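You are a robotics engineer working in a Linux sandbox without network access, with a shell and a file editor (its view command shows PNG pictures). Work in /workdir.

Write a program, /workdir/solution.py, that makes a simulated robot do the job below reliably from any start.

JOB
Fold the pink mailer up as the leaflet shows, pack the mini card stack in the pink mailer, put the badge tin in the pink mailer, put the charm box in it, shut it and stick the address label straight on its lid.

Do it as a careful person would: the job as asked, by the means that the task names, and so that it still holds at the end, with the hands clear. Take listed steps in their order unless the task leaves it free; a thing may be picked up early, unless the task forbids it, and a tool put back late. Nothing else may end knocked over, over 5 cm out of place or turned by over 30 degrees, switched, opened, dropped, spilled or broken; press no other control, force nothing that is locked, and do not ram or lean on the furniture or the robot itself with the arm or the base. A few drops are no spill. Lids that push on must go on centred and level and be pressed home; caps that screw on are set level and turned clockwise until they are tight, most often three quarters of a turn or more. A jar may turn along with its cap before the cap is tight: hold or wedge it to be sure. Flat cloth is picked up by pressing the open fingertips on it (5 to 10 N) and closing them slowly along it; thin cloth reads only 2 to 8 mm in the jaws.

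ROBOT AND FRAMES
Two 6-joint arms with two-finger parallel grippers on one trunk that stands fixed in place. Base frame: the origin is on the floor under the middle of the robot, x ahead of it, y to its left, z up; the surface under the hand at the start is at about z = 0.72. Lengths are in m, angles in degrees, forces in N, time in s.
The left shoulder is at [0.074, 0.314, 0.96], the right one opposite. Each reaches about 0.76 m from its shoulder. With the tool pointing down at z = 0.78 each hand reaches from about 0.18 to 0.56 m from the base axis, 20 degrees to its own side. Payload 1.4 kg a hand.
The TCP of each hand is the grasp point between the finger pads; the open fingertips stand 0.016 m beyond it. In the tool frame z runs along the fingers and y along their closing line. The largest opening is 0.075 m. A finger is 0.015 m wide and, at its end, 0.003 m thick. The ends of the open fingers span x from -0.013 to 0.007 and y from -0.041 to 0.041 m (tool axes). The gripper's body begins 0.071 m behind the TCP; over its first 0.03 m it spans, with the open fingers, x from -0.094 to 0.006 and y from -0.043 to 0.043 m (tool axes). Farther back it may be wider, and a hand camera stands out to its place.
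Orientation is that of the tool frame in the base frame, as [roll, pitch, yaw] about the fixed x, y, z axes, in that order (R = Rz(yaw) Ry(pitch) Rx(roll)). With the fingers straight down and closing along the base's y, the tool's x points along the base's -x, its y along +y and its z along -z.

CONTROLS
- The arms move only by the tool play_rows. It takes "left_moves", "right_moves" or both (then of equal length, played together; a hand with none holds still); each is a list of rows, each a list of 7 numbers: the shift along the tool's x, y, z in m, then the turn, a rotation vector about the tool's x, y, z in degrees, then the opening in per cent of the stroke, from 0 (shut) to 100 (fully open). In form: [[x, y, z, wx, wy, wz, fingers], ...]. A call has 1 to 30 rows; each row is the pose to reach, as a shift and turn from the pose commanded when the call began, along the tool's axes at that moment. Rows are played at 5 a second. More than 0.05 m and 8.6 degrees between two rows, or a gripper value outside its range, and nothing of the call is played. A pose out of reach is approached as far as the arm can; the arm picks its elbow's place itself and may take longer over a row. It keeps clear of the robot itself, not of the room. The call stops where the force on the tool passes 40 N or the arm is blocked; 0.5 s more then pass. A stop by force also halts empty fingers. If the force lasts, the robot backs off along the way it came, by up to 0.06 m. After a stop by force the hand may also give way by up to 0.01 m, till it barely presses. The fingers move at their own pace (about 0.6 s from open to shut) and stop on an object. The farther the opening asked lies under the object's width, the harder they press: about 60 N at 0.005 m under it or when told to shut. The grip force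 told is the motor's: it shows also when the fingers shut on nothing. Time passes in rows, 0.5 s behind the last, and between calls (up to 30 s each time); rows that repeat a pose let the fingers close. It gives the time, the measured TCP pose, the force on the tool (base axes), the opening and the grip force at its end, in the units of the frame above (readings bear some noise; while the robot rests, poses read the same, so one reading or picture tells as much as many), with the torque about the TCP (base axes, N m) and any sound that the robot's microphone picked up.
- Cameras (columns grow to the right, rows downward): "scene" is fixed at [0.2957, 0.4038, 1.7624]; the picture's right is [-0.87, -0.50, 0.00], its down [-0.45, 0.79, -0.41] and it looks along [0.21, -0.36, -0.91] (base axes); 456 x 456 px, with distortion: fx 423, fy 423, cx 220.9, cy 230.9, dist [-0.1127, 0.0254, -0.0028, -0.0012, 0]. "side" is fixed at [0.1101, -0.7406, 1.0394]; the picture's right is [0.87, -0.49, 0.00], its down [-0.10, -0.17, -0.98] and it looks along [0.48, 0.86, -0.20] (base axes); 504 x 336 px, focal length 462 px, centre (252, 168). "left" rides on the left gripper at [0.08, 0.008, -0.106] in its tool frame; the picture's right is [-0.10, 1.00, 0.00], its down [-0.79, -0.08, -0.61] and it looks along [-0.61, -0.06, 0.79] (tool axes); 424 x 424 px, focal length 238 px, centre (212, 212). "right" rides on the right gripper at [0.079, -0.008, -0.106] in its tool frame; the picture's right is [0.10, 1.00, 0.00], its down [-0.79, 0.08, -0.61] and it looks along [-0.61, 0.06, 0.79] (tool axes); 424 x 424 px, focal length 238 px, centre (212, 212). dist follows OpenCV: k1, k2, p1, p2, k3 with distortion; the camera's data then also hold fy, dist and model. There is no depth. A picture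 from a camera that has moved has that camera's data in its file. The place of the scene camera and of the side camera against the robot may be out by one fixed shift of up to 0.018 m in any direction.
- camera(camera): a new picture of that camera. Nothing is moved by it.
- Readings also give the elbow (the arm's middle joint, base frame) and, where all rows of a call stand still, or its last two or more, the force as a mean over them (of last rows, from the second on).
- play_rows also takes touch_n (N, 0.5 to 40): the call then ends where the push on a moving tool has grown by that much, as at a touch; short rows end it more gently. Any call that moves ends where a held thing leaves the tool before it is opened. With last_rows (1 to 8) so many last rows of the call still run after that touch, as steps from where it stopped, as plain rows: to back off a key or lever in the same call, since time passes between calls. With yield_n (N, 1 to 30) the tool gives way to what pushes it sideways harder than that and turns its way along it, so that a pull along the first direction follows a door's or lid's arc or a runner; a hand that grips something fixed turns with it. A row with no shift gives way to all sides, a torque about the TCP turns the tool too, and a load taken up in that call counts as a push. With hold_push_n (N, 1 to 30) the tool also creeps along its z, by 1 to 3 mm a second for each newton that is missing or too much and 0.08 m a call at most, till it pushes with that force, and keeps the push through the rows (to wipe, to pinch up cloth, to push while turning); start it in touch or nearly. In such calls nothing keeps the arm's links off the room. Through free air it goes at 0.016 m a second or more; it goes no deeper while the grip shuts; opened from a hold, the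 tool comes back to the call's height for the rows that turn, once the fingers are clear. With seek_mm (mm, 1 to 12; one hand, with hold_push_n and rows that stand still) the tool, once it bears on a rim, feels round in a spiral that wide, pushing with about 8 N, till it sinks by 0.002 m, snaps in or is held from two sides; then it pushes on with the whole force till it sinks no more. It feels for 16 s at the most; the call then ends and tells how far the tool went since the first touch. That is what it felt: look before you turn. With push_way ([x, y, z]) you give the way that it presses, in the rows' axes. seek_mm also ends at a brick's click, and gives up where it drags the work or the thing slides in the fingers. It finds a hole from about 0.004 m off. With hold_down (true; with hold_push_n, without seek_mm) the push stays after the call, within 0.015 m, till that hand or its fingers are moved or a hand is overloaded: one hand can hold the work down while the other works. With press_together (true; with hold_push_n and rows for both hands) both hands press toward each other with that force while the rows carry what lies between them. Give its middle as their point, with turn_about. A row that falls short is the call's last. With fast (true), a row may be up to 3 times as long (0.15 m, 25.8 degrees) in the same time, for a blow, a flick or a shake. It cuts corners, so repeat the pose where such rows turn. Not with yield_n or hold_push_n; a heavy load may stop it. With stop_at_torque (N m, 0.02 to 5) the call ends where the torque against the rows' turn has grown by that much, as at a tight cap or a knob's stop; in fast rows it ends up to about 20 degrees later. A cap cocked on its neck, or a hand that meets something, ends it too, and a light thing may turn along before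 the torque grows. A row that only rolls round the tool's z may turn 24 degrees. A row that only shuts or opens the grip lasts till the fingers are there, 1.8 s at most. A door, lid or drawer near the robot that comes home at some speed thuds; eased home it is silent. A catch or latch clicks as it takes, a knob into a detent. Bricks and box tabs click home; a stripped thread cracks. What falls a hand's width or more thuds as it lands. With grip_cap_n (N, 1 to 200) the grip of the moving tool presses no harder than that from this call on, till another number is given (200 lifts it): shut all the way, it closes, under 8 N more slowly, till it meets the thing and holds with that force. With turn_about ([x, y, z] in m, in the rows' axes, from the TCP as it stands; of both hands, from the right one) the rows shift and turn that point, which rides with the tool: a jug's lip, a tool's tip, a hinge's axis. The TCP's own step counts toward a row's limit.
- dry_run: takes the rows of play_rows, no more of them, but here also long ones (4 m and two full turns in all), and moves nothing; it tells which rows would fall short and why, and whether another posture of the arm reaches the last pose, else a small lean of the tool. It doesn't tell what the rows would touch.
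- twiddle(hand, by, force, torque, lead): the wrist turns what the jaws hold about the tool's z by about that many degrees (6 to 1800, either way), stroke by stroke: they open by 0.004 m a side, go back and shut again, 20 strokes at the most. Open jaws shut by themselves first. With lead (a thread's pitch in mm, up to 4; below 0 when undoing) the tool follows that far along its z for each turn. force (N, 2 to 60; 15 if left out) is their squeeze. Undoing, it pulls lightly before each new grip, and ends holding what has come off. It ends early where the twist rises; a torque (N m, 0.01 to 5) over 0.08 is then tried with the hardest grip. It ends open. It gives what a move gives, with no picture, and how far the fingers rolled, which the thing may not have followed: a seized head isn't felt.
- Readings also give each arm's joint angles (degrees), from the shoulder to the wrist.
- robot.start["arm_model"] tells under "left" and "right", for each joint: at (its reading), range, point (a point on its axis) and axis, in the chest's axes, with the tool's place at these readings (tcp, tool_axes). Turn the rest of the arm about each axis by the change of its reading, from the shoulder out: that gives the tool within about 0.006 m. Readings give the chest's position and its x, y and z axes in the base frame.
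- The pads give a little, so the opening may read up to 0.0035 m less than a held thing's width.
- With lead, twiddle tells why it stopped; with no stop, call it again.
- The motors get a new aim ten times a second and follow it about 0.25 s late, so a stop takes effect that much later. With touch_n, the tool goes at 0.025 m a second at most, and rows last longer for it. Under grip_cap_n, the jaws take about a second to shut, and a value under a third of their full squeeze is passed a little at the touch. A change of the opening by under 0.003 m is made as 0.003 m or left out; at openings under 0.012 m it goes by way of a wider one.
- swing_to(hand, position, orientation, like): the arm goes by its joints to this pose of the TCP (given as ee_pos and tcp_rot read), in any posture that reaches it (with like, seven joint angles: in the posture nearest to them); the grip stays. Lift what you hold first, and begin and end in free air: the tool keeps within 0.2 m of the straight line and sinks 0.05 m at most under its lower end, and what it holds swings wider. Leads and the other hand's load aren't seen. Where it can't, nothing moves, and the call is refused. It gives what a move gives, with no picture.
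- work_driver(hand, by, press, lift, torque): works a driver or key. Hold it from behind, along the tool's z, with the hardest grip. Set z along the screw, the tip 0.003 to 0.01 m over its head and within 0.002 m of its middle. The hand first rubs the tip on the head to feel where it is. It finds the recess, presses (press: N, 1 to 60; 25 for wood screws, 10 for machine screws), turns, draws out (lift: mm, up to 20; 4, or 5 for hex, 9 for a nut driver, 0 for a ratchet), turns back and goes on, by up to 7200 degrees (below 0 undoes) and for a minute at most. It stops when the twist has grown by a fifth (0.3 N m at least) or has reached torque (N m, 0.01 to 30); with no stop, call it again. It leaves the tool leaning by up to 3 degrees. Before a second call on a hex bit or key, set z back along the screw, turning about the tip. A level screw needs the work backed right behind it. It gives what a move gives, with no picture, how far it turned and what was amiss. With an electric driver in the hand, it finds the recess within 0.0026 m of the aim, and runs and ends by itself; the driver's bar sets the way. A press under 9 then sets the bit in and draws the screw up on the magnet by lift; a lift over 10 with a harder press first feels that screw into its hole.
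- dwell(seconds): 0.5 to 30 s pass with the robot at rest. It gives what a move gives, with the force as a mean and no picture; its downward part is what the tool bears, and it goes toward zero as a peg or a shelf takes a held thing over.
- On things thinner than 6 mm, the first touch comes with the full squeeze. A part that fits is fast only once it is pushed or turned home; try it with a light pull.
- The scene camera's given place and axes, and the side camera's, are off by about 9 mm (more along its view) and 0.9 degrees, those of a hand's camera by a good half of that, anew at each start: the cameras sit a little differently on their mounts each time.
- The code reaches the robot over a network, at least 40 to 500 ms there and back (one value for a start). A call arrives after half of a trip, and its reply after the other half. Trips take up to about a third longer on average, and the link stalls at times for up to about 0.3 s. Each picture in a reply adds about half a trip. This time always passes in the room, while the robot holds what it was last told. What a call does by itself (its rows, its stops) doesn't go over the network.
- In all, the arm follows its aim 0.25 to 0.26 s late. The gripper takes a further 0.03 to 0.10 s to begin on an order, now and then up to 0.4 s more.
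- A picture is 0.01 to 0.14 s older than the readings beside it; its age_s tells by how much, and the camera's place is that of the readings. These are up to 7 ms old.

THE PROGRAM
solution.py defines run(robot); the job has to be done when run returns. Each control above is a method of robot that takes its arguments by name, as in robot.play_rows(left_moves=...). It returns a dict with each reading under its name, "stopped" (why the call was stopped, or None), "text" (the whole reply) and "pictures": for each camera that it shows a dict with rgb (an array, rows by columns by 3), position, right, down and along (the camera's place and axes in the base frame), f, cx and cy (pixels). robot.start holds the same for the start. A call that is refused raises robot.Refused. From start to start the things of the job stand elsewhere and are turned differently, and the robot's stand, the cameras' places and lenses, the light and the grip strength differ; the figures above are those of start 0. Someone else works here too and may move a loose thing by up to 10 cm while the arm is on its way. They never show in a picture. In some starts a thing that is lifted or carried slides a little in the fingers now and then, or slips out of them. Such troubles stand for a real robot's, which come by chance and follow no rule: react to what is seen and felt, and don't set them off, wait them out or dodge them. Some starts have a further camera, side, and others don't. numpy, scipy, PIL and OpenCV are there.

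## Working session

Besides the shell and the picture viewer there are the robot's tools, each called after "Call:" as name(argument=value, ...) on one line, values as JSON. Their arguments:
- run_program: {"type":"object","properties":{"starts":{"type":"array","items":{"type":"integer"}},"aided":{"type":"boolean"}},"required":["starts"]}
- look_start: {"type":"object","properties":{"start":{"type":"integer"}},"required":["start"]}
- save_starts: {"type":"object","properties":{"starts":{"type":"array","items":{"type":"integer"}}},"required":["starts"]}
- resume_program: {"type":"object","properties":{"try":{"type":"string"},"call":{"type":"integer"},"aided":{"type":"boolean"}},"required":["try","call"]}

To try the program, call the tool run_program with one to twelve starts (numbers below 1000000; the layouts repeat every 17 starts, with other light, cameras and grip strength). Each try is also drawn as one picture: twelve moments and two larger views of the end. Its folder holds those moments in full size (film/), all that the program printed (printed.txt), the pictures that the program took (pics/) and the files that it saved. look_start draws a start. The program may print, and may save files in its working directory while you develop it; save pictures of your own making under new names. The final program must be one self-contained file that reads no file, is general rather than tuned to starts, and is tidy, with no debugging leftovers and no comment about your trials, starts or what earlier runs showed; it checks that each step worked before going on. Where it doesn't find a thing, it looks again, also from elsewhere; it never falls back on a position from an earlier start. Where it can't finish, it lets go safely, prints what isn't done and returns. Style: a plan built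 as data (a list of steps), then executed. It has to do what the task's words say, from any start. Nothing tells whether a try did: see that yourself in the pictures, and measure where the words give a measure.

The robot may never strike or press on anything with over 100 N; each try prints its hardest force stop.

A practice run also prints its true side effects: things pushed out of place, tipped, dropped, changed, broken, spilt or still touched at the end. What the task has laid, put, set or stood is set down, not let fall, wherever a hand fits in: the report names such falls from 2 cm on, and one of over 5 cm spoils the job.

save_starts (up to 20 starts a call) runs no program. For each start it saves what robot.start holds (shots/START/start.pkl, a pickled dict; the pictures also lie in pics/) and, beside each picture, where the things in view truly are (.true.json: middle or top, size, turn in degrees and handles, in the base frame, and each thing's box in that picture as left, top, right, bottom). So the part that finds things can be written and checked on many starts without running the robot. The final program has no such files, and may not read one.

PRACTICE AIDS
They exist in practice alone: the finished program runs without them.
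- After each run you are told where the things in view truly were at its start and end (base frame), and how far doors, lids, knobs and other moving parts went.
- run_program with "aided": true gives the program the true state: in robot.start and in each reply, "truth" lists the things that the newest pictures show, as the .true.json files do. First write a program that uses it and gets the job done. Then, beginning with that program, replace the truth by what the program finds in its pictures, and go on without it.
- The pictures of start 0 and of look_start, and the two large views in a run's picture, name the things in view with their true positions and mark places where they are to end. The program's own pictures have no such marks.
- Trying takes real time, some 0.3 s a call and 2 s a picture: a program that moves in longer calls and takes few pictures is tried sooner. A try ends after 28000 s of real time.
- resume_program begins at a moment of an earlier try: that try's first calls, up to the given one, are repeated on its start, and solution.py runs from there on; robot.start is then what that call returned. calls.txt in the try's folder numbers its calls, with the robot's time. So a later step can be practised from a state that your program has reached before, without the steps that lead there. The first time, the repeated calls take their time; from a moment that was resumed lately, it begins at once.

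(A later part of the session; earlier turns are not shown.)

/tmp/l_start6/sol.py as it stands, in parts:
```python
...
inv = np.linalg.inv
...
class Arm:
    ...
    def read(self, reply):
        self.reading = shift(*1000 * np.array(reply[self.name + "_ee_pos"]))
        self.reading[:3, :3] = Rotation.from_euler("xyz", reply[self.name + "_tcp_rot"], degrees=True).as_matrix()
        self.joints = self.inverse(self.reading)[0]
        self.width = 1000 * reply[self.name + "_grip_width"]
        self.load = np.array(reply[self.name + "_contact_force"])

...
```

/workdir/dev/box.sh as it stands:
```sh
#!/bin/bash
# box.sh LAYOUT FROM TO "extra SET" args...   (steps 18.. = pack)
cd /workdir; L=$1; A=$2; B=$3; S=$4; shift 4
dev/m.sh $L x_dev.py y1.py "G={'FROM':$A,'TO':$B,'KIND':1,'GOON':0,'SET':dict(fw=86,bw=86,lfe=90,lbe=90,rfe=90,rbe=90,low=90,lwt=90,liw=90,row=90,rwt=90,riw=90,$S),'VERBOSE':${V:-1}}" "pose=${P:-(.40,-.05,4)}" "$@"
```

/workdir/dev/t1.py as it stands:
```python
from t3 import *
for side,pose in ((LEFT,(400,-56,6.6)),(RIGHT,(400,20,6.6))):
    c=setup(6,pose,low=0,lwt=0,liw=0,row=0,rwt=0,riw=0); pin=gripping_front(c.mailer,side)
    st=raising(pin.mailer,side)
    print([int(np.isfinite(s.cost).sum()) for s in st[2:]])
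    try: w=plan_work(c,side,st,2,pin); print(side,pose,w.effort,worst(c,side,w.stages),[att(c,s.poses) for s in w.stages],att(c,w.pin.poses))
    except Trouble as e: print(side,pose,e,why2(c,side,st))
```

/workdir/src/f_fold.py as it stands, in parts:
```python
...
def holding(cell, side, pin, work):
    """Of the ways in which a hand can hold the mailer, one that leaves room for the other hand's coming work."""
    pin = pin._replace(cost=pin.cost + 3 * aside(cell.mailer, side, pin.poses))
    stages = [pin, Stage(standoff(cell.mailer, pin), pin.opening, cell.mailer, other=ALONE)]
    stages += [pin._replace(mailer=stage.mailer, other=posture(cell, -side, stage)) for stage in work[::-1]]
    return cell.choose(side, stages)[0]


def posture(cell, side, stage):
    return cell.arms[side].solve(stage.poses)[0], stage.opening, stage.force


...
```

```bash
cd /workdir && python3 - <<'E'
import re
p='src/f_fold.py'; s=open(p).read()
s=s.replace("""    stages += [pin._replace(mailer=stage.mailer, other=posture(cell, -side, stage)) for stage in work[::-1]]
""","""    stages += [pin._replace(poses=stage.mailer.pose @ inv(pin.mailer.pose) @ pin.poses, mailer=stage.mailer, other=posture(cell, -side, stage))
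               for stage in work[::-1]]
""")
open(p,'w').write(s)
E
cat src/x_dev.py; cd dev; cat t3.py; python3 t1.py
```

```text
# ---- development only
import os, pickle, sys, time
np.set_printoptions(precision=1, suppress=True, linewidth=200)
OUT=open('out.txt','w')
def say(*a): print(*a,file=OUT); OUT.flush()
START=int(os.getcwd().split('start')[-1]) if 'start' in os.getcwd() else 0
CAL={6:{LEFT:[.2,.3,.3,2.9,-.1,1.8,17.6,2.9,-5,-.3,-.9,-.1],RIGHT:[-.9,.2,0,.9,-2,-2.8,3.9,2.9,-3.4,.1,-.8,-.2]}}
short=lambda n:''.join(w[0] for w in n.split())
LONG={short(n):n for n in PANELS}
def ang(**a): return {LONG[k]:v for k,v in a.items()}
KEEP=None
class Dev(Cell):
    told=0; n=0; t=0; G=np.eye(4); step=None
    def __init__(s,robot):
        s.mock=type(robot).__name__=='Sim'; s.truth={}
        if s.mock: globals().update(JOINT_SAG=np.zeros(6),JOINT_PLAY=np.zeros(6))
        if robot.start['time_s']>1 and not s.mock:
            import glob
            for f in sorted(glob.glob(f'/workdir/runs/*_start{START}/ck_*.pkl'),reverse=True):
                d=pickle.load(open(f,'rb'))
                if abs(d['t']-robot.start['time_s'])<.01: break
            else: raise SystemExit('no checkpoint')
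            blank=pickle.load(open(f'/workdir/shots/{START%17}/start.pkl','rb')); Cell.__init__(s,type('R',(),{'start':blank})); s.robot=robot
            arms=d.pop('arms'); m=d.pop('mailer'); s.blocks={k:Block(*v) for k,v in d.pop('blocks').items()}; s.__dict__.update(d); s.mailer=Mailer(*m); say('resumed',f,s.step)
            for k in SIDE: s.arms[k].__dict__.update(arms[k])
        else: Cell.__init__(s,robot)
        s.note(robot.start)
    def checkpoint(s,step):
        s.step=step
        if s.mock: return
        s.wait(.5); d={k:v for k,v in s.__dict__.items() if k not in('robot',)}
        d.update(arms={k:a.__dict__ for k,a in s.arms.items()},mailer=(s.mailer.pose,s.mailer.angles),blocks={k:(b.pose,b.size) for k,b in s.blocks.items()})
        pickle.dump(d,open(f'ck_{s.n:04d}.pkl','wb')); say(f'CHECKPOINT #{s.n} t{s.t:.0f} {step}')
    def looked(s,p,m,a,doubts):
        t=s.true_mailer(); d=six_of(inv(t.pose)@m.pose)
        say(f'   look #{s.n} {len(a)} {a.mean() if len(a) else 0:.2f} d{d} moved{six_of(inv(s.mailer.pose)@m.pose)[[0,1,5]]} ±{doubts["pose"]:.1f} '+' '.join(f"{short(n)}={m.angles[n]:.0f}±{v:.0f}({t.angles[n]:.0f})" for n,v in doubts.items() if n!='pose' and(v>1.5 or abs(m.angles[n]-t.angles[n])>2 or abs(m.angles[n]-s.mailer.angles[n])>2)))
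        im=p.rgb.copy(); im[p.hidden>0]=im[p.hidden>0]*.8+(0,0,30); im=cv2.resize(im.astype('uint8'),None,fx=1.5,fy=1.5,interpolation=cv2.INTER_CUBIC)[...,::-1].copy()
        e=visible_edges(p,m); o,c=edge_offsets(p,e,3)
        for q,oo,cc in zip(e.pixels,o,c): cv2.circle(im,tuple(int(v) for v in ((q+.5)*1.5-.5)*8),9,(0,160,0) if cc>.4 and abs(oo)<1.5 else (0,255,255) if cc>.4 else (0,0,255),-1,cv2.LINE_AA,3)
        cv2.imwrite(f'look_{s.n:04d}.jpg',im); pickle.dump(dict(rgb=p.rgb.astype('uint8'),hidden=np.packbits(p.hidden>0),pose=p.pose,focal=p.focal,centre=p.centre,distortion=p.distortion,guess=(s.mailer.pose,s.mailer.angles),found=(m.pose,m.angles),true=(t.pose,t.angles)),open(f'look_{s.n:04d}.pkl','wb'))
    def note(s,r):
        s.fresh=set()
        for t in r.get('truth') or []: n=t['name'].replace('pink mailer ',''); s.truth[n]=t; s.fresh.add(n)
        s.t=r.get('time_s',s.t)
    def call(s,c,**k):
        r=Cell.call(s,c,**k); s.n+=1; s.note(r)
        if TEXT: say('TEXT',s.n,[k for k in r if not k.startswith(('left_','right_'))],[l for l in r['text'].split('\n') if not l.startswith(('left_','right_','chest','time_s'))])
        if r.get('sound'): say('   SOUND #%d'%s.n,r['sound'])
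        if r.get('stopped') or any('out of reach' in k for k in r): say('   STOP #%d'%s.n,r.get('stopped'),[r[k] for k in r if 'out of reach' in k])
        return r
    def true_mailer(s):
        m=s.truth['pink mailer']; return Mailer(s.G@flat_pose(1000*m['centre'][0],1000*m['centre'][1],m['yaw']+90),{n:t['now'] for n,t in s.truth.items() if n in PANELS})
    def cheat(s,*cams):
        for c in cams: s.call('camera',camera=c)
        s.mailer=s.true_mailer()
    def show(s,tag,side=None,cam=None,pt=FINGERTIP):
        if cam: s.call('camera',camera=cam)
        m=s.truth['pink mailer']; o=f'#{s.n} t{s.t:.0f} {tag}'
        if side:
            a=s.arms[side]; B=inv(s.mailer.pose); o+=f' tip{apply(B@a.pose,pt)} err{apply(B@a.pose,pt)-apply(B@a.target,pt)} F{B[:3,:3]@a.load} w{a.width:.1f} lag {np.linalg.norm(six_of(inv(a.reading)@a.command).reshape(2,3),axis=1).round()}'
        say(o,'|',np.array(m['centre'])*1000,round(m['yaw']+90,1),m['tilt'],' '.join(f"{short(n)}{'' if n in s.fresh else '~'}={t['now']:.{0 if abs(t['now'])>9 else 1}f}" for n,t in s.truth.items() if 'now' in t and abs(t['now'])>.45))
    def thread(s,side,stages,alike=0): return s.planned(Cell.thread,side,stages,alike)
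    def route(s,side,goal,opening):
        t=time.time(); r=Cell.route(s,side,goal,opening)
        if VERBOSE and time.time()-t>1.5: say(f'   route {SIDE[side]} {time.time()-t:.1f}s',len(r))
        return r
    def planned(s,f,side,stages,*a):
        t=time.time()
        try: r=f(s,side,stages,*a)
        except Trouble:
            say('   NO WAY',SIDE[side],np.r_[s.mailer.pose[:2,3],heading_of(s.mailer.pose)].round())
            for j,st in enumerate(stages if VERBOSE>1 and not s.told else []):
                s.told=1
                q,room=s.arms[side].solve(st.poses); k=(room>1)&np.isfinite(st.cost)
                if not k.any(): say('    ',j,'unreachable',room.max().round(1)); continue
                M=s.margins(side,q[k],pick(st,k)); w=np.min(list(M.values()),0); i=w.argmax(); say('    ',j,'reach',k.sum(),'free',(w>-12).sum(),{n:round(v[i]) for n,v in M.items() if v[i]<0})
            raise
        if VERBOSE:
            w={}; rooms=[]; A=[]
            for j,st in enumerate(picks(stages,r)):
                q,room=s.arms[side].solve(st.poses); rooms.append(room)
                for n,v in s.margins(side,q,st).items():
                    if v<w.get(n,(-1,))[0]: w[n]=(round(float(v)),j)
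                R=(inv(flat_pose(0,0,heading_of(s.mailer.pose)))@st.poses)[:3,:3] if s.mailer else st.poses; tw,ln=atan(R[1,2],R[0,2]),np.degrees(np.arccos(np.clip(-R[2,2],-1,1))); U=inv(attitude(0,tw,ln))[:3,:3]@R
                a=f'{wrap(-atan(U[1,0],U[0,0])):.0f}/{tw:.0f}/{ln:.0f}'
                if VERBOSE>2: say('     ',j,q.round(0),room.round(0),a)
                if not A or A[-1]!=a: A.append(a)
            say(f'   {f.__name__} {SIDE[side]} {time.time()-t:.1f}s room {min(rooms):.0f} effort {s.effort:.0f}',w,' '.join(A if VERBOSE>1 else A[:1]+A[1:][-1:]))
        return r
    def observe(s,tag='',*a,**k):
        if not s.mock: s.call('camera',camera='scene')
        guess=s.mailer; true=s.true_mailer()
        s.mailer=Mailer(true.pose,{**(guess.angles if guess else {}),**{n:a for n,a in true.angles.items() if n in s.fresh}}); s.show(tag)
    def trace(s,tag,side=None,cam=None,pt=FINGERTIP):
        if VERBOSE: s.show(tag,side,None if s.mock else cam,pt)
    def begin(s):
        if s.step: return
        s.cheat()
        for k in SIDE: s.park(k)
        if s.mock:
            for n,(P,) in pickle.load(open('/workdir/dev/places.pkl','rb'))[s.robot.layout].items(): note_place(s,n,P)
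            if not CALIBRATE: return
        def surv():
            p=photograph(s)
            for n in THINGS:
                miss=survey(s,p,[n]); t=s.truth.get(n); P=s.places.get(n)
                say('   ',n,round(p.rating,2),miss or np.r_[P[:2,3],heading_of(P)],t and not miss and np.r_[(inv(s.G)@P)[:2,3]-1000*np.array(t['centre'][:2]),wrap(heading_of(P)-t['yaw']-90*(n=='address label'),180)])
        if not s.mock: surv()
        calibrate(s); s.G=s.mailer.pose@inv(s.true_mailer().pose)
        if not s.mock: surv()
        say('L',s.arms[LEFT].errors,'\nR',s.arms[RIGHT].errors,'\nG',six_of(inv(s.true_mailer().pose)@s.G@s.true_mailer().pose)); s.checkpoint('calibrated')
real_look=look
def look(c,side=None,choices=(),moved=14.0):
    if c.mock and not CALIBRATE: c.cheat(); return None
    try: d=real_look(c,side,choices,moved)
    except Trouble:
        if not RESCUE: raise
        say('   LOOK FAILED'); d=photograph(c,side)
    if RESCUE:
        t=c.true_mailer(); e=six_of(inv(t.pose)@c.mailer.pose); bad={n:a for n,a in t.angles.items() if n in c.fresh and abs(a-c.mailer.angles[n])>8}
        if bad: say('   RESCUE',{short(n):(round(c.mailer.angles[n]),a) for n,a in bad.items()}); c.mailer=c.mailer.folded(bad)
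        if np.abs(e).max()>7: say('   RESCUE',e); c.mailer=c.mailer.folded({},t.pose)
    return d
real_locate=locate
def locate(p,thing,near,ranges):
    c=CELL
    if not c.mock: return real_locate(p,thing,near,ranges)
    name=[n for n in THINGS if THINGS[n] is thing][0]; t=c.truth[name]; p.rating=1; h=heading_of(near)
    return flat_pose(1000*t['centre'][0],1000*t['centre'][1],h+wrap(t['yaw']+90*(name==LABEL)-h,180)*(ranges[2]>0),near[2,3])
def found(s,p,name,pose):
    t=s.truth.get(name); say(f'   found #{s.n}',name,round(p.rating,2),pose is not None and t and np.r_[(inv(s.G)@pose)[:2,3]-1000*np.array(t['centre'][:2]),wrap(heading_of(inv(s.G)@pose)-t['yaw']-90*(name=='address label'),180)])
def things(s):
    B=inv(s.true_mailer().pose)@s.G
    say('   things',*[f"{short(n)}{apply(B,1000*np.array(t['centre'])).round()} {wrap(t['yaw']+heading_of(B),180):.0f}/{t['tilt']:.0f}" for n,t in s.truth.items() if n in ITEMS+(LABEL,)])
Dev.found=found; Dev.things=things
def steps(c,*todo):
    names=[' '.join([t[0].__name__]+[str(a) for a in t[1:3] if not isinstance(a,tuple)]) for t in todo]
    for n,t in list(zip(names,todo))[names.index(c.step)+1 if c.step in names else 0:]:
        for attempt in range(2):
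            say('>>',n)
            try: t[0](c,*t[1:]); break
            except Trouble as e:
                say('   TROUBLE',e)
                if attempt and not GOON: raise
                for k in SIDE: c.arms[k].burden=EMPTY
                for k in SIDE:
                    with suppress(Trouble): c.arms[k].target[2,3]<930 and lift_off(c,k,min(max(c.arms[k].width+8,20),OPEN),80)
                c.observe('recovered')
                for k in SIDE:
                    with suppress(Trouble): c.park(k)
                c.observe('recovered')
        c.show('done'); t[0] in (pack,lay_label,press_label,shut_lid) and c.things(); c.checkpoint(n)
GOON=1; RESCUE=1; VERBOSE=1; TEXT=0; CALIBRATE=0
def run(robot):
    import traceback
    global CELL
    CELL=c=Dev(robot)
    try: main(c)
    except Exception: say(''.join(traceback.format_exc().splitlines(True)[-7:]))
from f3 import *
PL=pickle.load(open('/workdir/dev/places.pkl','rb'))
BOX=ang(fw=86,bw=86,lfe=90,lbe=90,rfe=90,rbe=90,low=90,lwt=90,liw=90,row=90,rwt=90,riw=90,llw=10)
def setup(l,pose=None,**a):
    c=Cell(R(l)); 
    for n,(P,) in PL[l].items(): note_place(c,n,P)
    c.mailer=Mailer(flat_pose(*pose) if pose else SQUARE,{**BOX,**ang(**a)})
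    if not pose:
        flat=c.mailer=c.mailer.folded(ang(low=0,lwt=0,liw=0,row=0,rwt=0,riw=0)); c.mailer=Mailer(good_places(c,SQUARE)[0],{**BOX,**ang(**a)})
    return c
def worst(c,side,stages):
    w={}
    for j,st in enumerate(stages):
        q,room=c.arms[side].solve(st.poses)
        for n,v in {**c.margins(side,q,st),'room':room-9}.items():
            if v<w.get(n,(-1,))[0]: w[n]=(round(float(v)),j)
    return w
BW=float(sys.argv[1]) if sys.argv[1:] else 86
if __name__=='__main__':
  for l in (0,1,5,8,11,16):
    c=setup(l,bw=BW); o=f'{l:2d} {np.r_[c.mailer.pose[:2,3],heading_of(c.mailer.pose)].round()}'
    for n in ITEMS:
        t=time.time(); w=plan_packing(c,LEFT,n); T=w.stages[0][1].poses; o+=f"| {w.effort:.0f} {time.time()-t:.1f}s cant {np.degrees(np.arcsin(T[2,1])):.0f} {att(c,w.stages[1][2].poses)} {worst(c,LEFT,sum(w.stages,[]))}".replace("'",'')
        c.packed[n]=pile(c); c.blocks.pop(n)
    print(o)
def which(c,side,st):
    arm=c.arms[side]; q=arm.solve(st.poses)[0]; C,Rr=arm.balls(arm.true_links(q),st.opening); o=[]
    for n in PANELS:
        d=st.mailer.distance(C,[k for k in PANELS if k!=n])-Rr
        if n in st.touches: d[BEHIND_TIP<75]=99
        i=d.argmin()
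        if d[i]<8: o.append((short(n),int(i),int(BEHIND_TIP[i]),round(float(d[i]),1)))
    return o
def why2(c,side,st):
    o=[]
    for j,s in enumerate(st):
        s=s._replace(other=ALONE); q,room=c.arms[side].solve(s.poses); k=(room>1)&np.isfinite(s.cost+0*room)
        if not k.any(): o.append(f'{j}:r'); continue
        M=c.margins(side,q[k],pick(s,k)); w=np.min(list(M.values()),0); i=w.argmax()
        if w[i]<-2: o.append(f'{j}:'+str({n[:3]:round(v[i]) for n,v in M.items() if v[i]<0}))
    return ' '.join(o).replace("'",'')
[300, 409, 553, 714, 868, 1024]
1 (400, -56, 6.6) 8.54760875910725 {'room': (-2, 0), 'mailer': (-1, 3)} ['0/-75/70', '0/-75/70', '0/-75/70', '0/-75/70', '0/-75/70', '0/-75/70', '0/-75/70', '0/-75/70'] -90/92/30
[300, 409, 553, 714, 868, 1024]
-1 (400, 20, 6.6) 63.47249922534047 {'table': (-11, 1), 'mailer': (-9, 1)} ['20/49/60', '20/49/60', '20/49/60', '0/60/70', '0/60/70', '0/60/70', '0/60/70', '0/60/70'] -90/-91/50
```

```bash
cd /workdir && time python3 dev/r2.py "hoist=1,film=1.5,W=(88,84)" "hoist=1,side=-1,pose=(.416,-.131,6),W=(84,80)"; cat dev/loc2.py; cat dev/mk2.py
```

```text
hoist=1,film=1.5,W=(88,84)   W87,84 -0/-0/-0 -0/-0/-0 12/6/5 82/5/4 | 41/1/0 W81 40/1/0 89/5/4 90/13/10 90/30/13 90/51/13 90/68/28 90/70/51 89/74/73 89/71/94 90/69/109 90/64/116 90/62/118 89/60/103 the left wall has not clicked home W88,79 mv1
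hoist=1,side=-1,pose=(.416,-.131,6),W=(84,80) W77,70 -30/-41/54 -31/-42/43 -21/-41/56 -17/-41/53 the right outer wall has not come up W91,70 mv88
"""python3 dev/loc2.py START file... [k=v]: run src on the mock; film -> v/a.png"""
import sys,os; sys.path.insert(0,os.path.dirname(__file__))
from sim import *
from mk2 import source
def program(start,*files):
    os.makedirs('/tmp/l_start%s'%start,exist_ok=True); os.chdir('/tmp/l_start%s'%start)
    G={'__name__':'sol'}; open('sol.py','w').write(source(files)); exec(compile(source(files),'/tmp/l_start%s/sol.py'%start,'exec'),G); G['say']=print; return G
def report(s): print('near',s.near,'hits',sorted(set((a[0]+a.split('_',1)[1],b) for a,b in s.hits if not(a.split('_')[1][0]=='f' and a[-1]=='0' and b.replace('_',' ') in list(PAN)+['table']))))
if __name__=='__main__':
    kw={a.split('=')[0]:eval(a.split('=',1)[1]) for a in sys.argv if '=' in a}; film=kw.pop('film',1); eye=kw.pop('eye',None); win=kw.pop('win',None); over=kw.pop('G',{}); log=kw.pop('log',None)
    s=Sim(int(sys.argv[1])%17,**kw); G=program(sys.argv[1],*[a for a in sys.argv[2:] if '=' not in a]); G.update(over); s.filming=film; s.log=log
    if eye: s.eye=eye
    try: G['run'](s)
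    finally:
        report(s)
        if s.film: s.sheet(HERE+'/../v/a.png',s.film[int(win[0]/film):int(win[1]/film)] if win else None)
import sys,os
d=os.path.dirname(os.path.abspath(__file__))+'/../src/'
def source(extra): return '\n\n'.join(open(d+f).read() for f in sorted(x for x in os.listdir(d) if x[0]<'x' and x.endswith('.py'))+list(extra))
if __name__=='__main__': open(d+'../solution.py','w').write(source(sys.argv[1:]))
real	0m16.825s
user	0m32.938s
sys	0m0.071s
```

View /workdir/v/a.png

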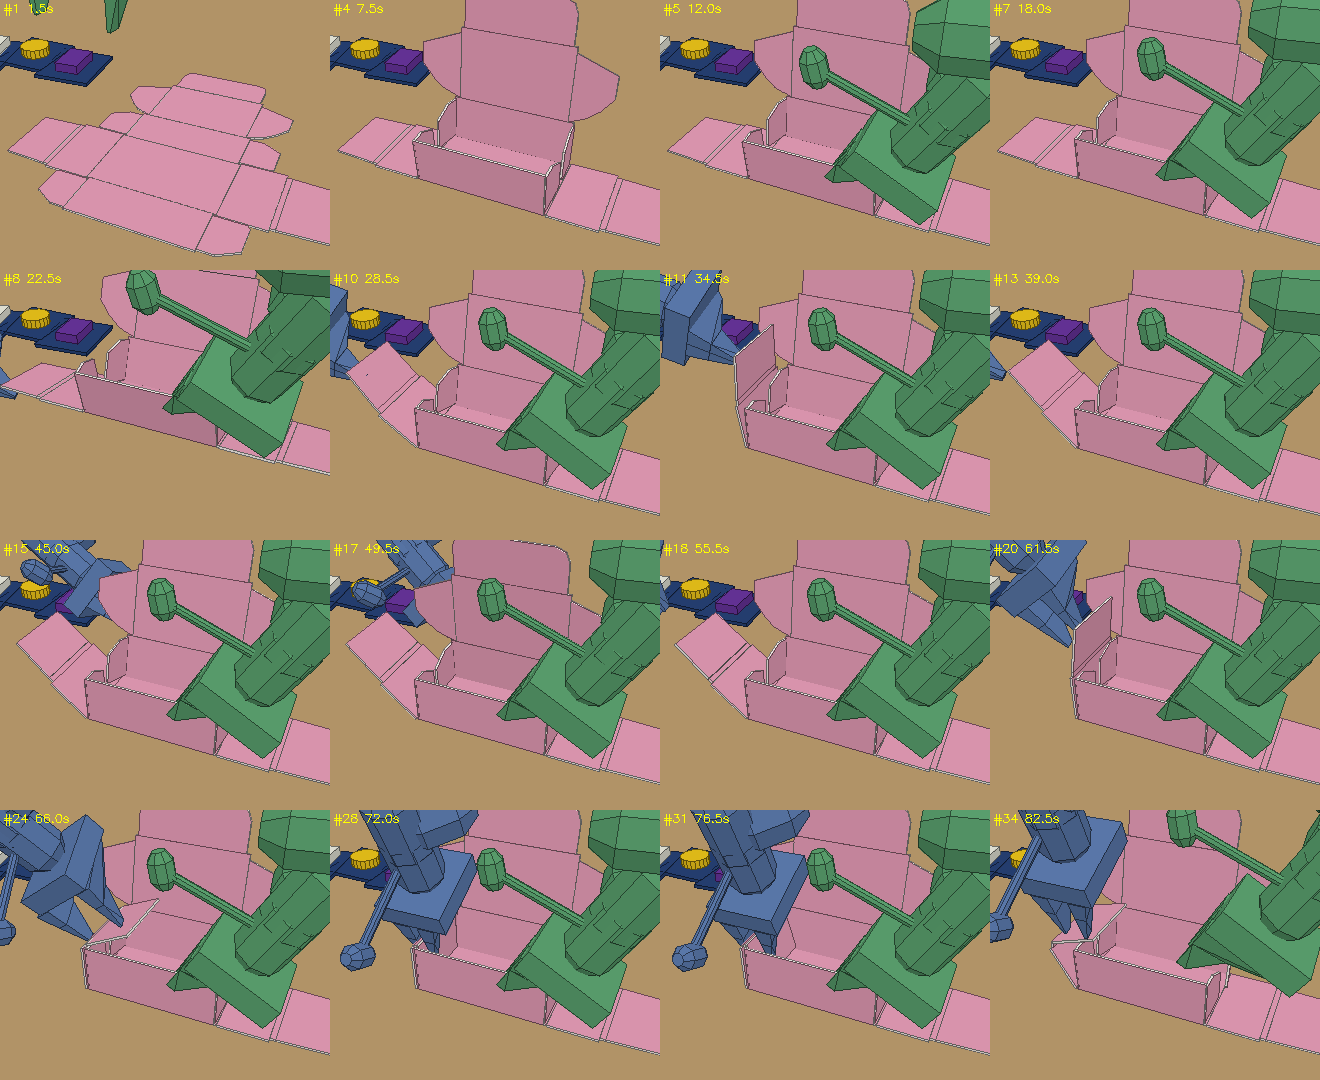

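```bash
cd /workdir && time python3 dev/r2.py "hoist=1,side=-1,pose=(.416,-.131,6),W=(84,80),film=1,say=1"
```

```text
hoist=1,side=-1,pose=(.416,-.131,6),W=(84,80),film=1,say=1 W77,70 -30/-41/54 -31/-42/43 -21/-41/56 -17/-41/53 the right outer wall has not come up W91,70 mv88
   NO WAY right [ 395. -222.   24.]
   thread right 0.4s room 30 effort 2 {} 0/90/36
   thread left 0.1s room 50 effort 6 {} -90/-93/20 -90/-93/20
   slide 181 [ -19.6 -171.    18.9]
   thread left 0.1s room 14 effort 7 {'mailer': (-5, 1)} -94/-68/33 -113/-87/33
   thread right 0.1s room 28 effort 0 {} 90/-0/14 71/-19/14
   slide 154 [ -25.9 -150.     6.6]
   thread left 0.1s room 12 effort 0 {} -92/-49/20 -98/-56/20
   thread right 0.1s room 34 effort 0 {} 90/-0/13 83/-7/13
   slide 146 [ -12.4 -144.3   -5. ]
   thread left 0.1s room 14 effort 0 {} -92/-52/19 -87/-47/19
   thread right 0.1s room 44 effort 0 {} 90/-0/12 95/5/12
   slide 152 [ -38.8 -139.3  -15.3]
   thread left 0.1s room 30 effort 0 {} -92/-50/20 -76/-35/20
   thread right 0.1s room 45 effort 0 {} 90/-0/13 105/15/13
   slide 8 [-6.7 -1.3 -1.6]
   thread right 0.3s room 7 effort 17 {'mailer': (-5, 2)} -120/40/48 -60/60/70
   thread left 0.1s room 28 effort 5 {} -90/-91/50 -90/-91/50
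real	0m17.852s
user	0m18.349s
sys	0m0.092s
```

View /workdir/v/a.png

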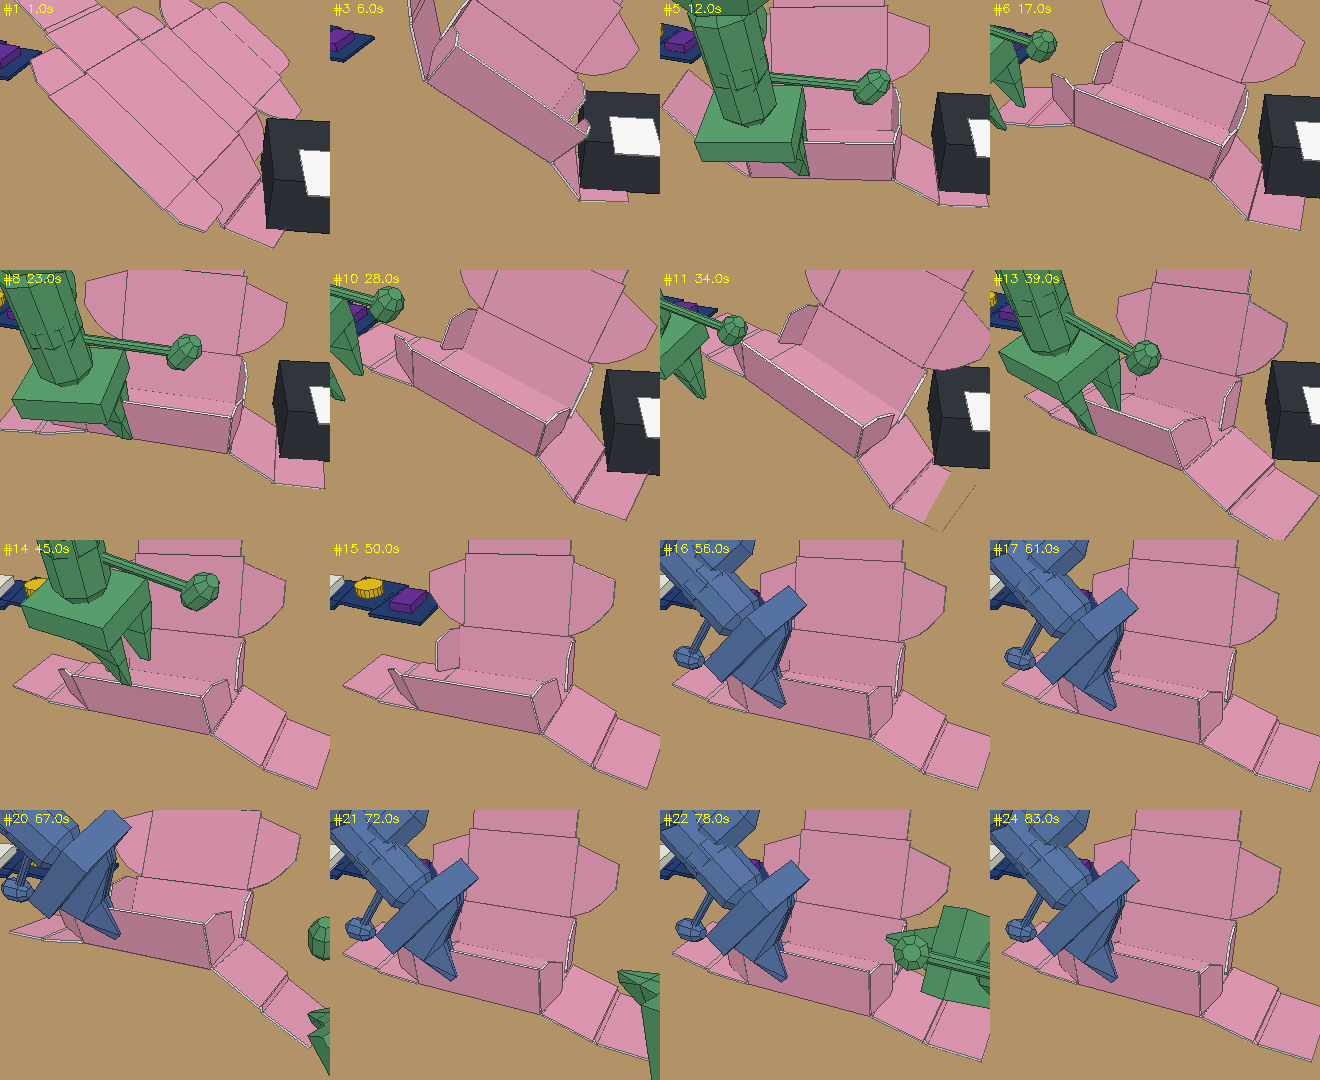

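```bash
cd /workdir && for s in 0 3 8 11 13 14 15; do echo "== $s"; awk '/^>> carry_over 1/,/^>> fold_ear -1 -1/' runs/047_start$s/out.txt | grep -E "held|done| in " | sed -E 's/\| \[[^]]*\]//' | cut -c1-210; done; sed -n 315,330p src/f_fold.py; cat dev/p.sh dev/bx.sh
```

```text
== 0
#182 t322 in tip[93.6 66.7 43.9] err[-1.2  0.8  0. ] F[-1.3  1.1  1.6] w0.0 lag [6. 1.]  27.0 0 rfe=1.4 fw=22 row=0.7 rwt=1.3 rbe=-1.3 bw=63 llw=17 l=1.0
#185 t342 held tip[17.  65.8 33.1] err[ 3.6 -0.2  2.4] F[2.7 2.6 6.3] w0.0 lag [31.  5.]  28.0 0 rfe=1.3 fw=22 row=0.5 rwt~=1.3 rbe~=-1.3 bw=139 lbe=-8.4 llw=17
#189 t349 done  28.0 0 rfe=1.3 fw=22 row=0.5 rwt=1.2 rbe=-1.3 bw=80 lbe=-1.3 llw=17
#206 t378 done  28.0 0 rfe=1.3 fw=44 row=0.7 rwt=1.0 rbe=-1.2 bw=76 lbe~=-1.3 llw~=17
#216 t403 in tip[-112.1  -60.1   28.9] err[-1.5 -0.1 -0.7] F[-1.2 -1.5  2. ] w0.0 lag [4. 0.]  28.0 0 rfe=1.3 fw=44 row=0.7 rwt~=1.0 rbe~=-1.2 bw=76 lbe=-1.2 llw=17
#219 t423 held tip[-21.4 -38.4  32.3] err[-7.4  1.6  0.6] F[-7.6 -1.9  7.4] w0.0 lag [15.  3.]  29.0 0 rfe=-10 fw=140 lfe=-10 rwt~=1.0 rbe=-1.2 bw=76 lbe=-1.2 llw=17
#223 t430 done  29.0 0 rfe=-0.9 fw=83 lfe=-0.9 rwt~=1.0 rbe~=-1.2 bw=76 lbe=-1.2 llw=17
== 3
#177 t328 in tip[98.2 67.2 41.3] err[-0.3  1.1  0.1] F[-1.7  2.9  2.4] w0.0 lag [5. 0.]  38.0 0 llw=14 bw=60 fw=19 rfe=1.1 rbe=-1.3
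#180 t347 held tip[19.2 66.6 32.8] err[5.  0.5 0.7] F[3.9 0.7 4.9] w0.0 lag [34.  5.]  39.0 0 llw=14 lbe=-6.7 bw=138 fw=19 rfe=1.1 rbe~=-1.3
#186 t354 done  39.0 10 llw=14 lbe=-1.1 bw=78 fw=19 row=0.8 rfe=1.1 rwt=0.5 rbe=-1.1
#217 t412 done  37.0 0 llw~=14 lbe~=-1.1 bw=71 fw=43 rfe=1.0 rwt=0.8 rbe=-1.1 riw=0.7
#227 t434 in tip[-111.2  -59.8   29.4] err[-0.5  0.3 -0. ] F[-0.6 -1.7  1.4] w0.0 lag [5. 1.]  37.0 0 llw=14 lbe=-1.1 bw=71 fw=43 rfe=1.0 rwt~=0.8 rbe~=-1.1 riw~=0.7
#230 t454 held tip[-23.2 -37.3  32.4] err[-9.1  2.7  0.7] F[-8.4 -1.3  7.8] w0.0 lag [17.  4.]  38.0 0 llw~=14 lbe=-1.1 bw=71 fw=140 rfe=-10 rwt=0.7 rbe=-1.1 riw~=0.7 lfe=-10
#234 t460 done  38.0 0 llw=14 lbe=-1.1 bw=71 fw=83 rfe=-1.0 rwt~=0.7 rbe~=-1.1 riw~=0.7 lfe=-1.0
== 8
#227 t380 in tip[94.  64.6 43. ] err[-1.1 -1.5 -0.5] F[ 1.8 -0.1  0.4] w0.0 lag [8. 1.]  33.0 0 fw=25 rfe=1.4 row=0.7 bw=63 rbe=-1.3 low=0.6 llw=10
#230 t399 held tip[19.  62.8 32.3] err[ 4.8 -3.3  0.2] F[5.4 0.7 5.1] w0.0 lag [32.  5.]  34.0 0 fw=25 rfe=1.4 row=0.6 bw=138 rbe=-7.4 lbe=-7.4 llw=10
#234 t406 done  34.0 0 fw=25 rfe=1.4 row=0.5 bw=80 rbe~=-1.0 lbe=-1.0 llw=10
#251 t435 done  34.0 0 fw=44 rfe=1.3 bw=76 rbe=-1.0 lbe~=-1.0 llw~=10
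#261 t456 in tip[-112.3  -59.2   29.4] err[-1.6  0.8 -0.1] F[-0.1 -0.1  1.5] w0.0 lag [5. 1.]  34.0 0 fw=44 rfe=1.3 bw=76 rbe~=-1.0 lbe=-1.0 llw=10
#264 t476 held tip[-21.4 -37.4  34.7] err[-7.3  2.5  3. ] F[-6.5  0.4  7.1] w0.0 lag [17.  3.]  35.0 0 fw=140 rfe=-10 lfe=-10 bw=76 rbe=-1.0 lbe=-1.0 llw=10
#268 t483 done  35.0 0 fw=83 rfe=-0.9 lfe=-0.9 bw=76 rbe~=-1.0 lbe=-1.0 llw=10
== 11
#224 t387 in tip[98.8 67.7 37.7] err[-0.1  1.6 -3.2] F[-2.7  3.1  2. ] w0.0 lag [4. 0.]  41.0 0 fw=24 rfe=1.1 llw=16 bw=57 rbe=-1.3
#227 t406 held tip[24.5 67.5 28.1] err[10.3  1.4 -4. ] F[4.5 2.  4.8] w0.0 lag [34.  4.]  41.0 0 lbe=-6.0 fw=24 rfe=1.1 llw=16 bw=138 rbe~=-2.5
#231 t412 done  41.0 0 lbe=-1.2 fw=24 rfe=1.1 llw=16 bw=80 rbe~=-1.2
#248 t440 done  42.0 0 lbe~=-1.2 fw=43 rfe=1.1 llw~=16 bw=76 rbe=-1.2
#259 t465 in tip[-114.7  -57.1   25.2] err[-0.1  2.8 -0.5] F[-0.9  0.5  1.3] w0.0 lag [5. 1.]  42.0 0 lbe=-1.2 fw=43 rfe=1.1 llw=16 bw=76 rbe~=-1.2
#262 t485 held tip[-17.4 -37.4  33.1] err[-4.   2.6  2.4] F[-6.9 -0.4  6.9] w0.0 lag [15.  3.]  42.0 0 lbe=-1.1 lfe=-10 fw=140 rfe=-10 llw=16 bw=76 rbe=-1.1
#266 t491 done  42.0 0 lbe=-1.1 lfe=-0.8 fw=83 rfe=-0.8 llw=16 bw=76 rbe~=-1.1
== 13
#209 t394 in tip[93.5 66.7 44. ] err[-0.6  0.5  0.2] F[0.5 0.1 0.1] w0.0 lag [9. 1.]  31.0 0 rbe=-1.3 bw=62 row=0.7 rfe=1.4 fw=19 llw=10
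#212 t414 held tip[17.8 65.  33.4] err[ 3.3 -1.2  0.9] F[4.8 0.5 5.2] w0.0 lag [31.  5.]  32.0 0 rbe=-6.4 bw=138 row=0.6 rfe=1.4 fw=19 lbe=-6.4 llw=10
#216 t421 done  32.0 0 rbe~=-1.1 bw=80 row=0.5 rfe=1.4 fw=19 lbe=-1.1 llw=10
#233 t454 done  32.0 0 rbe=-1.1 bw=76 row=0.7 fw=43 lbe~=-1.1 llw~=10
#243 t478 in tip[-114.5  -59.2   25.6] err[-1.5  0.7 -0.8] F[-0.8 -0.1  1. ] w0.0 lag [4. 1.]  32.0 0 rbe~=-1.1 bw=76 row=0.7 fw=43 lbe=-1.1 llw=10
#246 t499 held tip[-20.7 -39.2  33.9] err[-6.6  0.7  2.1] F[-6.7 -1.8  7.2] w0.0 lag [15.  3.]  33.0 0 rbe=-1.1 bw=76 rfe=-12 fw=140 lbe=-1.1 lfe=-12 llw~=10
#250 t506 done  33.0 0 rbe~=-1.1 bw=76 rfe=-0.7 fw=84 lbe=-1.1 lfe=-0.7 llw=10
== 14
#235 t413 in tip[96.1 65.9 41.1] err[-0.  -0.1 -1.9] F[ 3.3 -0.1 -0.9] w0.0 lag [7. 1.]  25.0 0 fw=33 rwt=0.6 row=0.8 rbe=-1.3 bw=58 llw=17
#238 t432 held tip[18.4 64.8 34.6] err[ 4.5 -1.1  3.1] F[6.  1.2 3.2] w0.0 lag [19.  3.]  25.0 0 fw=33 rwt~=0.6 row=0.6 rbe=-4.7 rlw=-0.7 lbe=-4.7 bw=137 llw=17 l=-2.0
#242 t439 done  26.0 0 fw=33 rwt=0.6 rbe=-1.1 rlw~=-0.7 lbe=-1.1 bw=79 llw=17
#259 t469 done  25.0 0 fw=45 rwt=0.6 row=0.6 rbe=-1.1 rlw=-0.7 lbe~=-1.1 bw=76 llw~=17
#269 t493 in tip[-110.2  -59.9   29.7] err[0.3 0.1 0.1] F[-1.  -2.3  3.7] w0.0 lag [3. 0.]  25.0 0 fw=45 rwt~=0.6 row=0.6 rbe~=-1.1 rlw~=-0.7 lbe=-1.1 bw=76 llw=17
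#272 t513 held tip[-20.2 -40.2  31.6] err[-6.  -0.2 -0.2] F[-8.  -3.7  8. ] w0.0 lag [13.  3.]  26.0 0 lfe=-13 fw=141 rwt~=0.6 rfe=-13 rbe=-1.1 rlw~=-0.7 lbe=-1.1 bw=76 llw=17
#276 t520 done  26.0 0 lfe=-0.9 fw=84 rwt~=0.6 rfe=-0.9 rbe~=-1.1 rlw~=-0.7 lbe=-1.1 bw=76 llw=17
== 15
#191 t321 in tip[97.7 65.9 42.3] err[ 0.6 -0.2  0.1] F[0.6 0.2 2. ] w0.0 lag [8. 1.]  29.0 0 rwt=1.0 fw=23 row=0.7 rbe=-1.4 rfe=0.9 bw=62 l=0.5 llw=8.8
#194 t340 held tip[18.7 65.4 37.2] err[ 4.3 -0.8  4.6] F[4.5 0.8 3.5] w0.0 lag [28.  5.]  29.0 0 rwt~=1.0 fw=23 row=0.5 rbe~=-1.4 rfe=0.9 bw=138 lbe=-7.3 llw=8.8
#198 t346 done  29.0 0 rwt=1.0 fw=23 row=0.5 rbe=-1.0 rfe=0.9 bw~=80 lbe=-1.0 llw=8.8
#215 t376 done  30.0 0 rwt=1.0 fw=44 rbe=-1.0 bw=77 lbe~=-1.0 llw~=8.8
#225 t399 in tip[-116.5  -58.1   24.4] err[-3.3  2.  -1.9] F[-0.9 -0.1  1.1] w0.0 lag [3. 1.]  30.0 0 rwt~=1.0 fw=44 rbe~=-1.0 bw=77 lbe=-1.0 llw=8.8
   STOP #226 stopped in row 18 (left hand): the force on the tool passed its limit at 40 N (the readings are from after the stop); the commanded pose is now the measured one []
   TROUBLE a move ended early (stopped in row 18 (left hand): the force on the tool passed its limit at 40 N (the readings are from after the stop); the commanded pose is now the measured one)
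#243 t438 in tip[-84.9 -42.6  46.8] err[-2.4  3.  -2. ] F[-0.8 -0.3  0.9] w0.0 lag [4. 1.]  40.0 0 lfe=-1.3 rwt~=0.7 fw=76 rbe~=-1.0 rfe=-1.3 bw=76 lbe=-1.0 llw=8.8
#246 t457 held tip[-14.1 -41.2  23.7] err[-0.1 -1.2 -8.1] F[-1.6 -0.1  0.7] w0.0 lag [4. 0.]  49.0 0 lfe=-1.3 rwt=0.7 fw=76 rbe~=-1.0 rfe=-1.3 bw=74 lbe=-1.0 llw~=8.8
#250 t464 done  49.0 0 lfe=-1.3 rwt~=0.7 fw=76 rbe~=-1.0 rfe=-1.3 bw=74 lbe=-1.0 llw=8.9
        raise Trouble("the arms cannot get at the work")
    return work


def eased(cell, work, hinge, seconds):
    """Keep a panel at the end of its way for a while; gives the stages that let it spring back, and where it will rest."""
    cell.wait(seconds)
    rest = settled(work[-1].mailer.angles[hinge], seconds + 2)
    back = [(stage, stage.mailer.angles[hinge]) for stage in work[-2::-1] if stage.mailer.angles[hinge] > rest - 14]
    return [stage._replace(force=stage.force * np.clip((angle - rest) / (angle - settled(angle)), 0, 1)) for stage, angle in back], rest


def prying(mailer, panel, alongs, pin, rock=32, dip=2):
    """Stages in which one finger pins the card behind a crease while the other grips the panel's edge and takes it up."""
    reach, start = PANELS[panel].outline[:, 0].max(), mailer.angles[panel]
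    hinge = mailer.folded({panel: 0}).frames()[panel]
#!/bin/bash
# p.sh RUN START [from-regex] [drop-regex]
cd /workdir; echo "== $1 $2"; sed -n "/${3:->> }/,\$p" runs/$1_start$2/out.txt | grep -v "level\|NO WAY\|thread\|^  File\|^    [a-z~^]\|^ *[~^]" | grep -v "${4:-^   look}" | sed -E 's/ 72[12]\.[0-9]?\]/]/; s/ [a-z]+~?=-?(0\.[0-9]|1\.[0-9])\b//g; s/ [a-z]+~=[-0-9.]+//g; s/ lag \[[^]]*\]//; s/ +/ /g; s/\[ /[/g; s/stopped in row/row/; s/\(the readings.*//' | cut -c1-${W:-170}
#!/bin/bash
/workdir/dev/box.sh "$@" | sed 's/lfe=90 lbe=90 low=90 lwt=90 liw=90//; s/rfe=90 rbe=90 row=90 rwt=90 riw=90//' | awk '/NO WAY/{n++; if(n>3) next} {print}'
```

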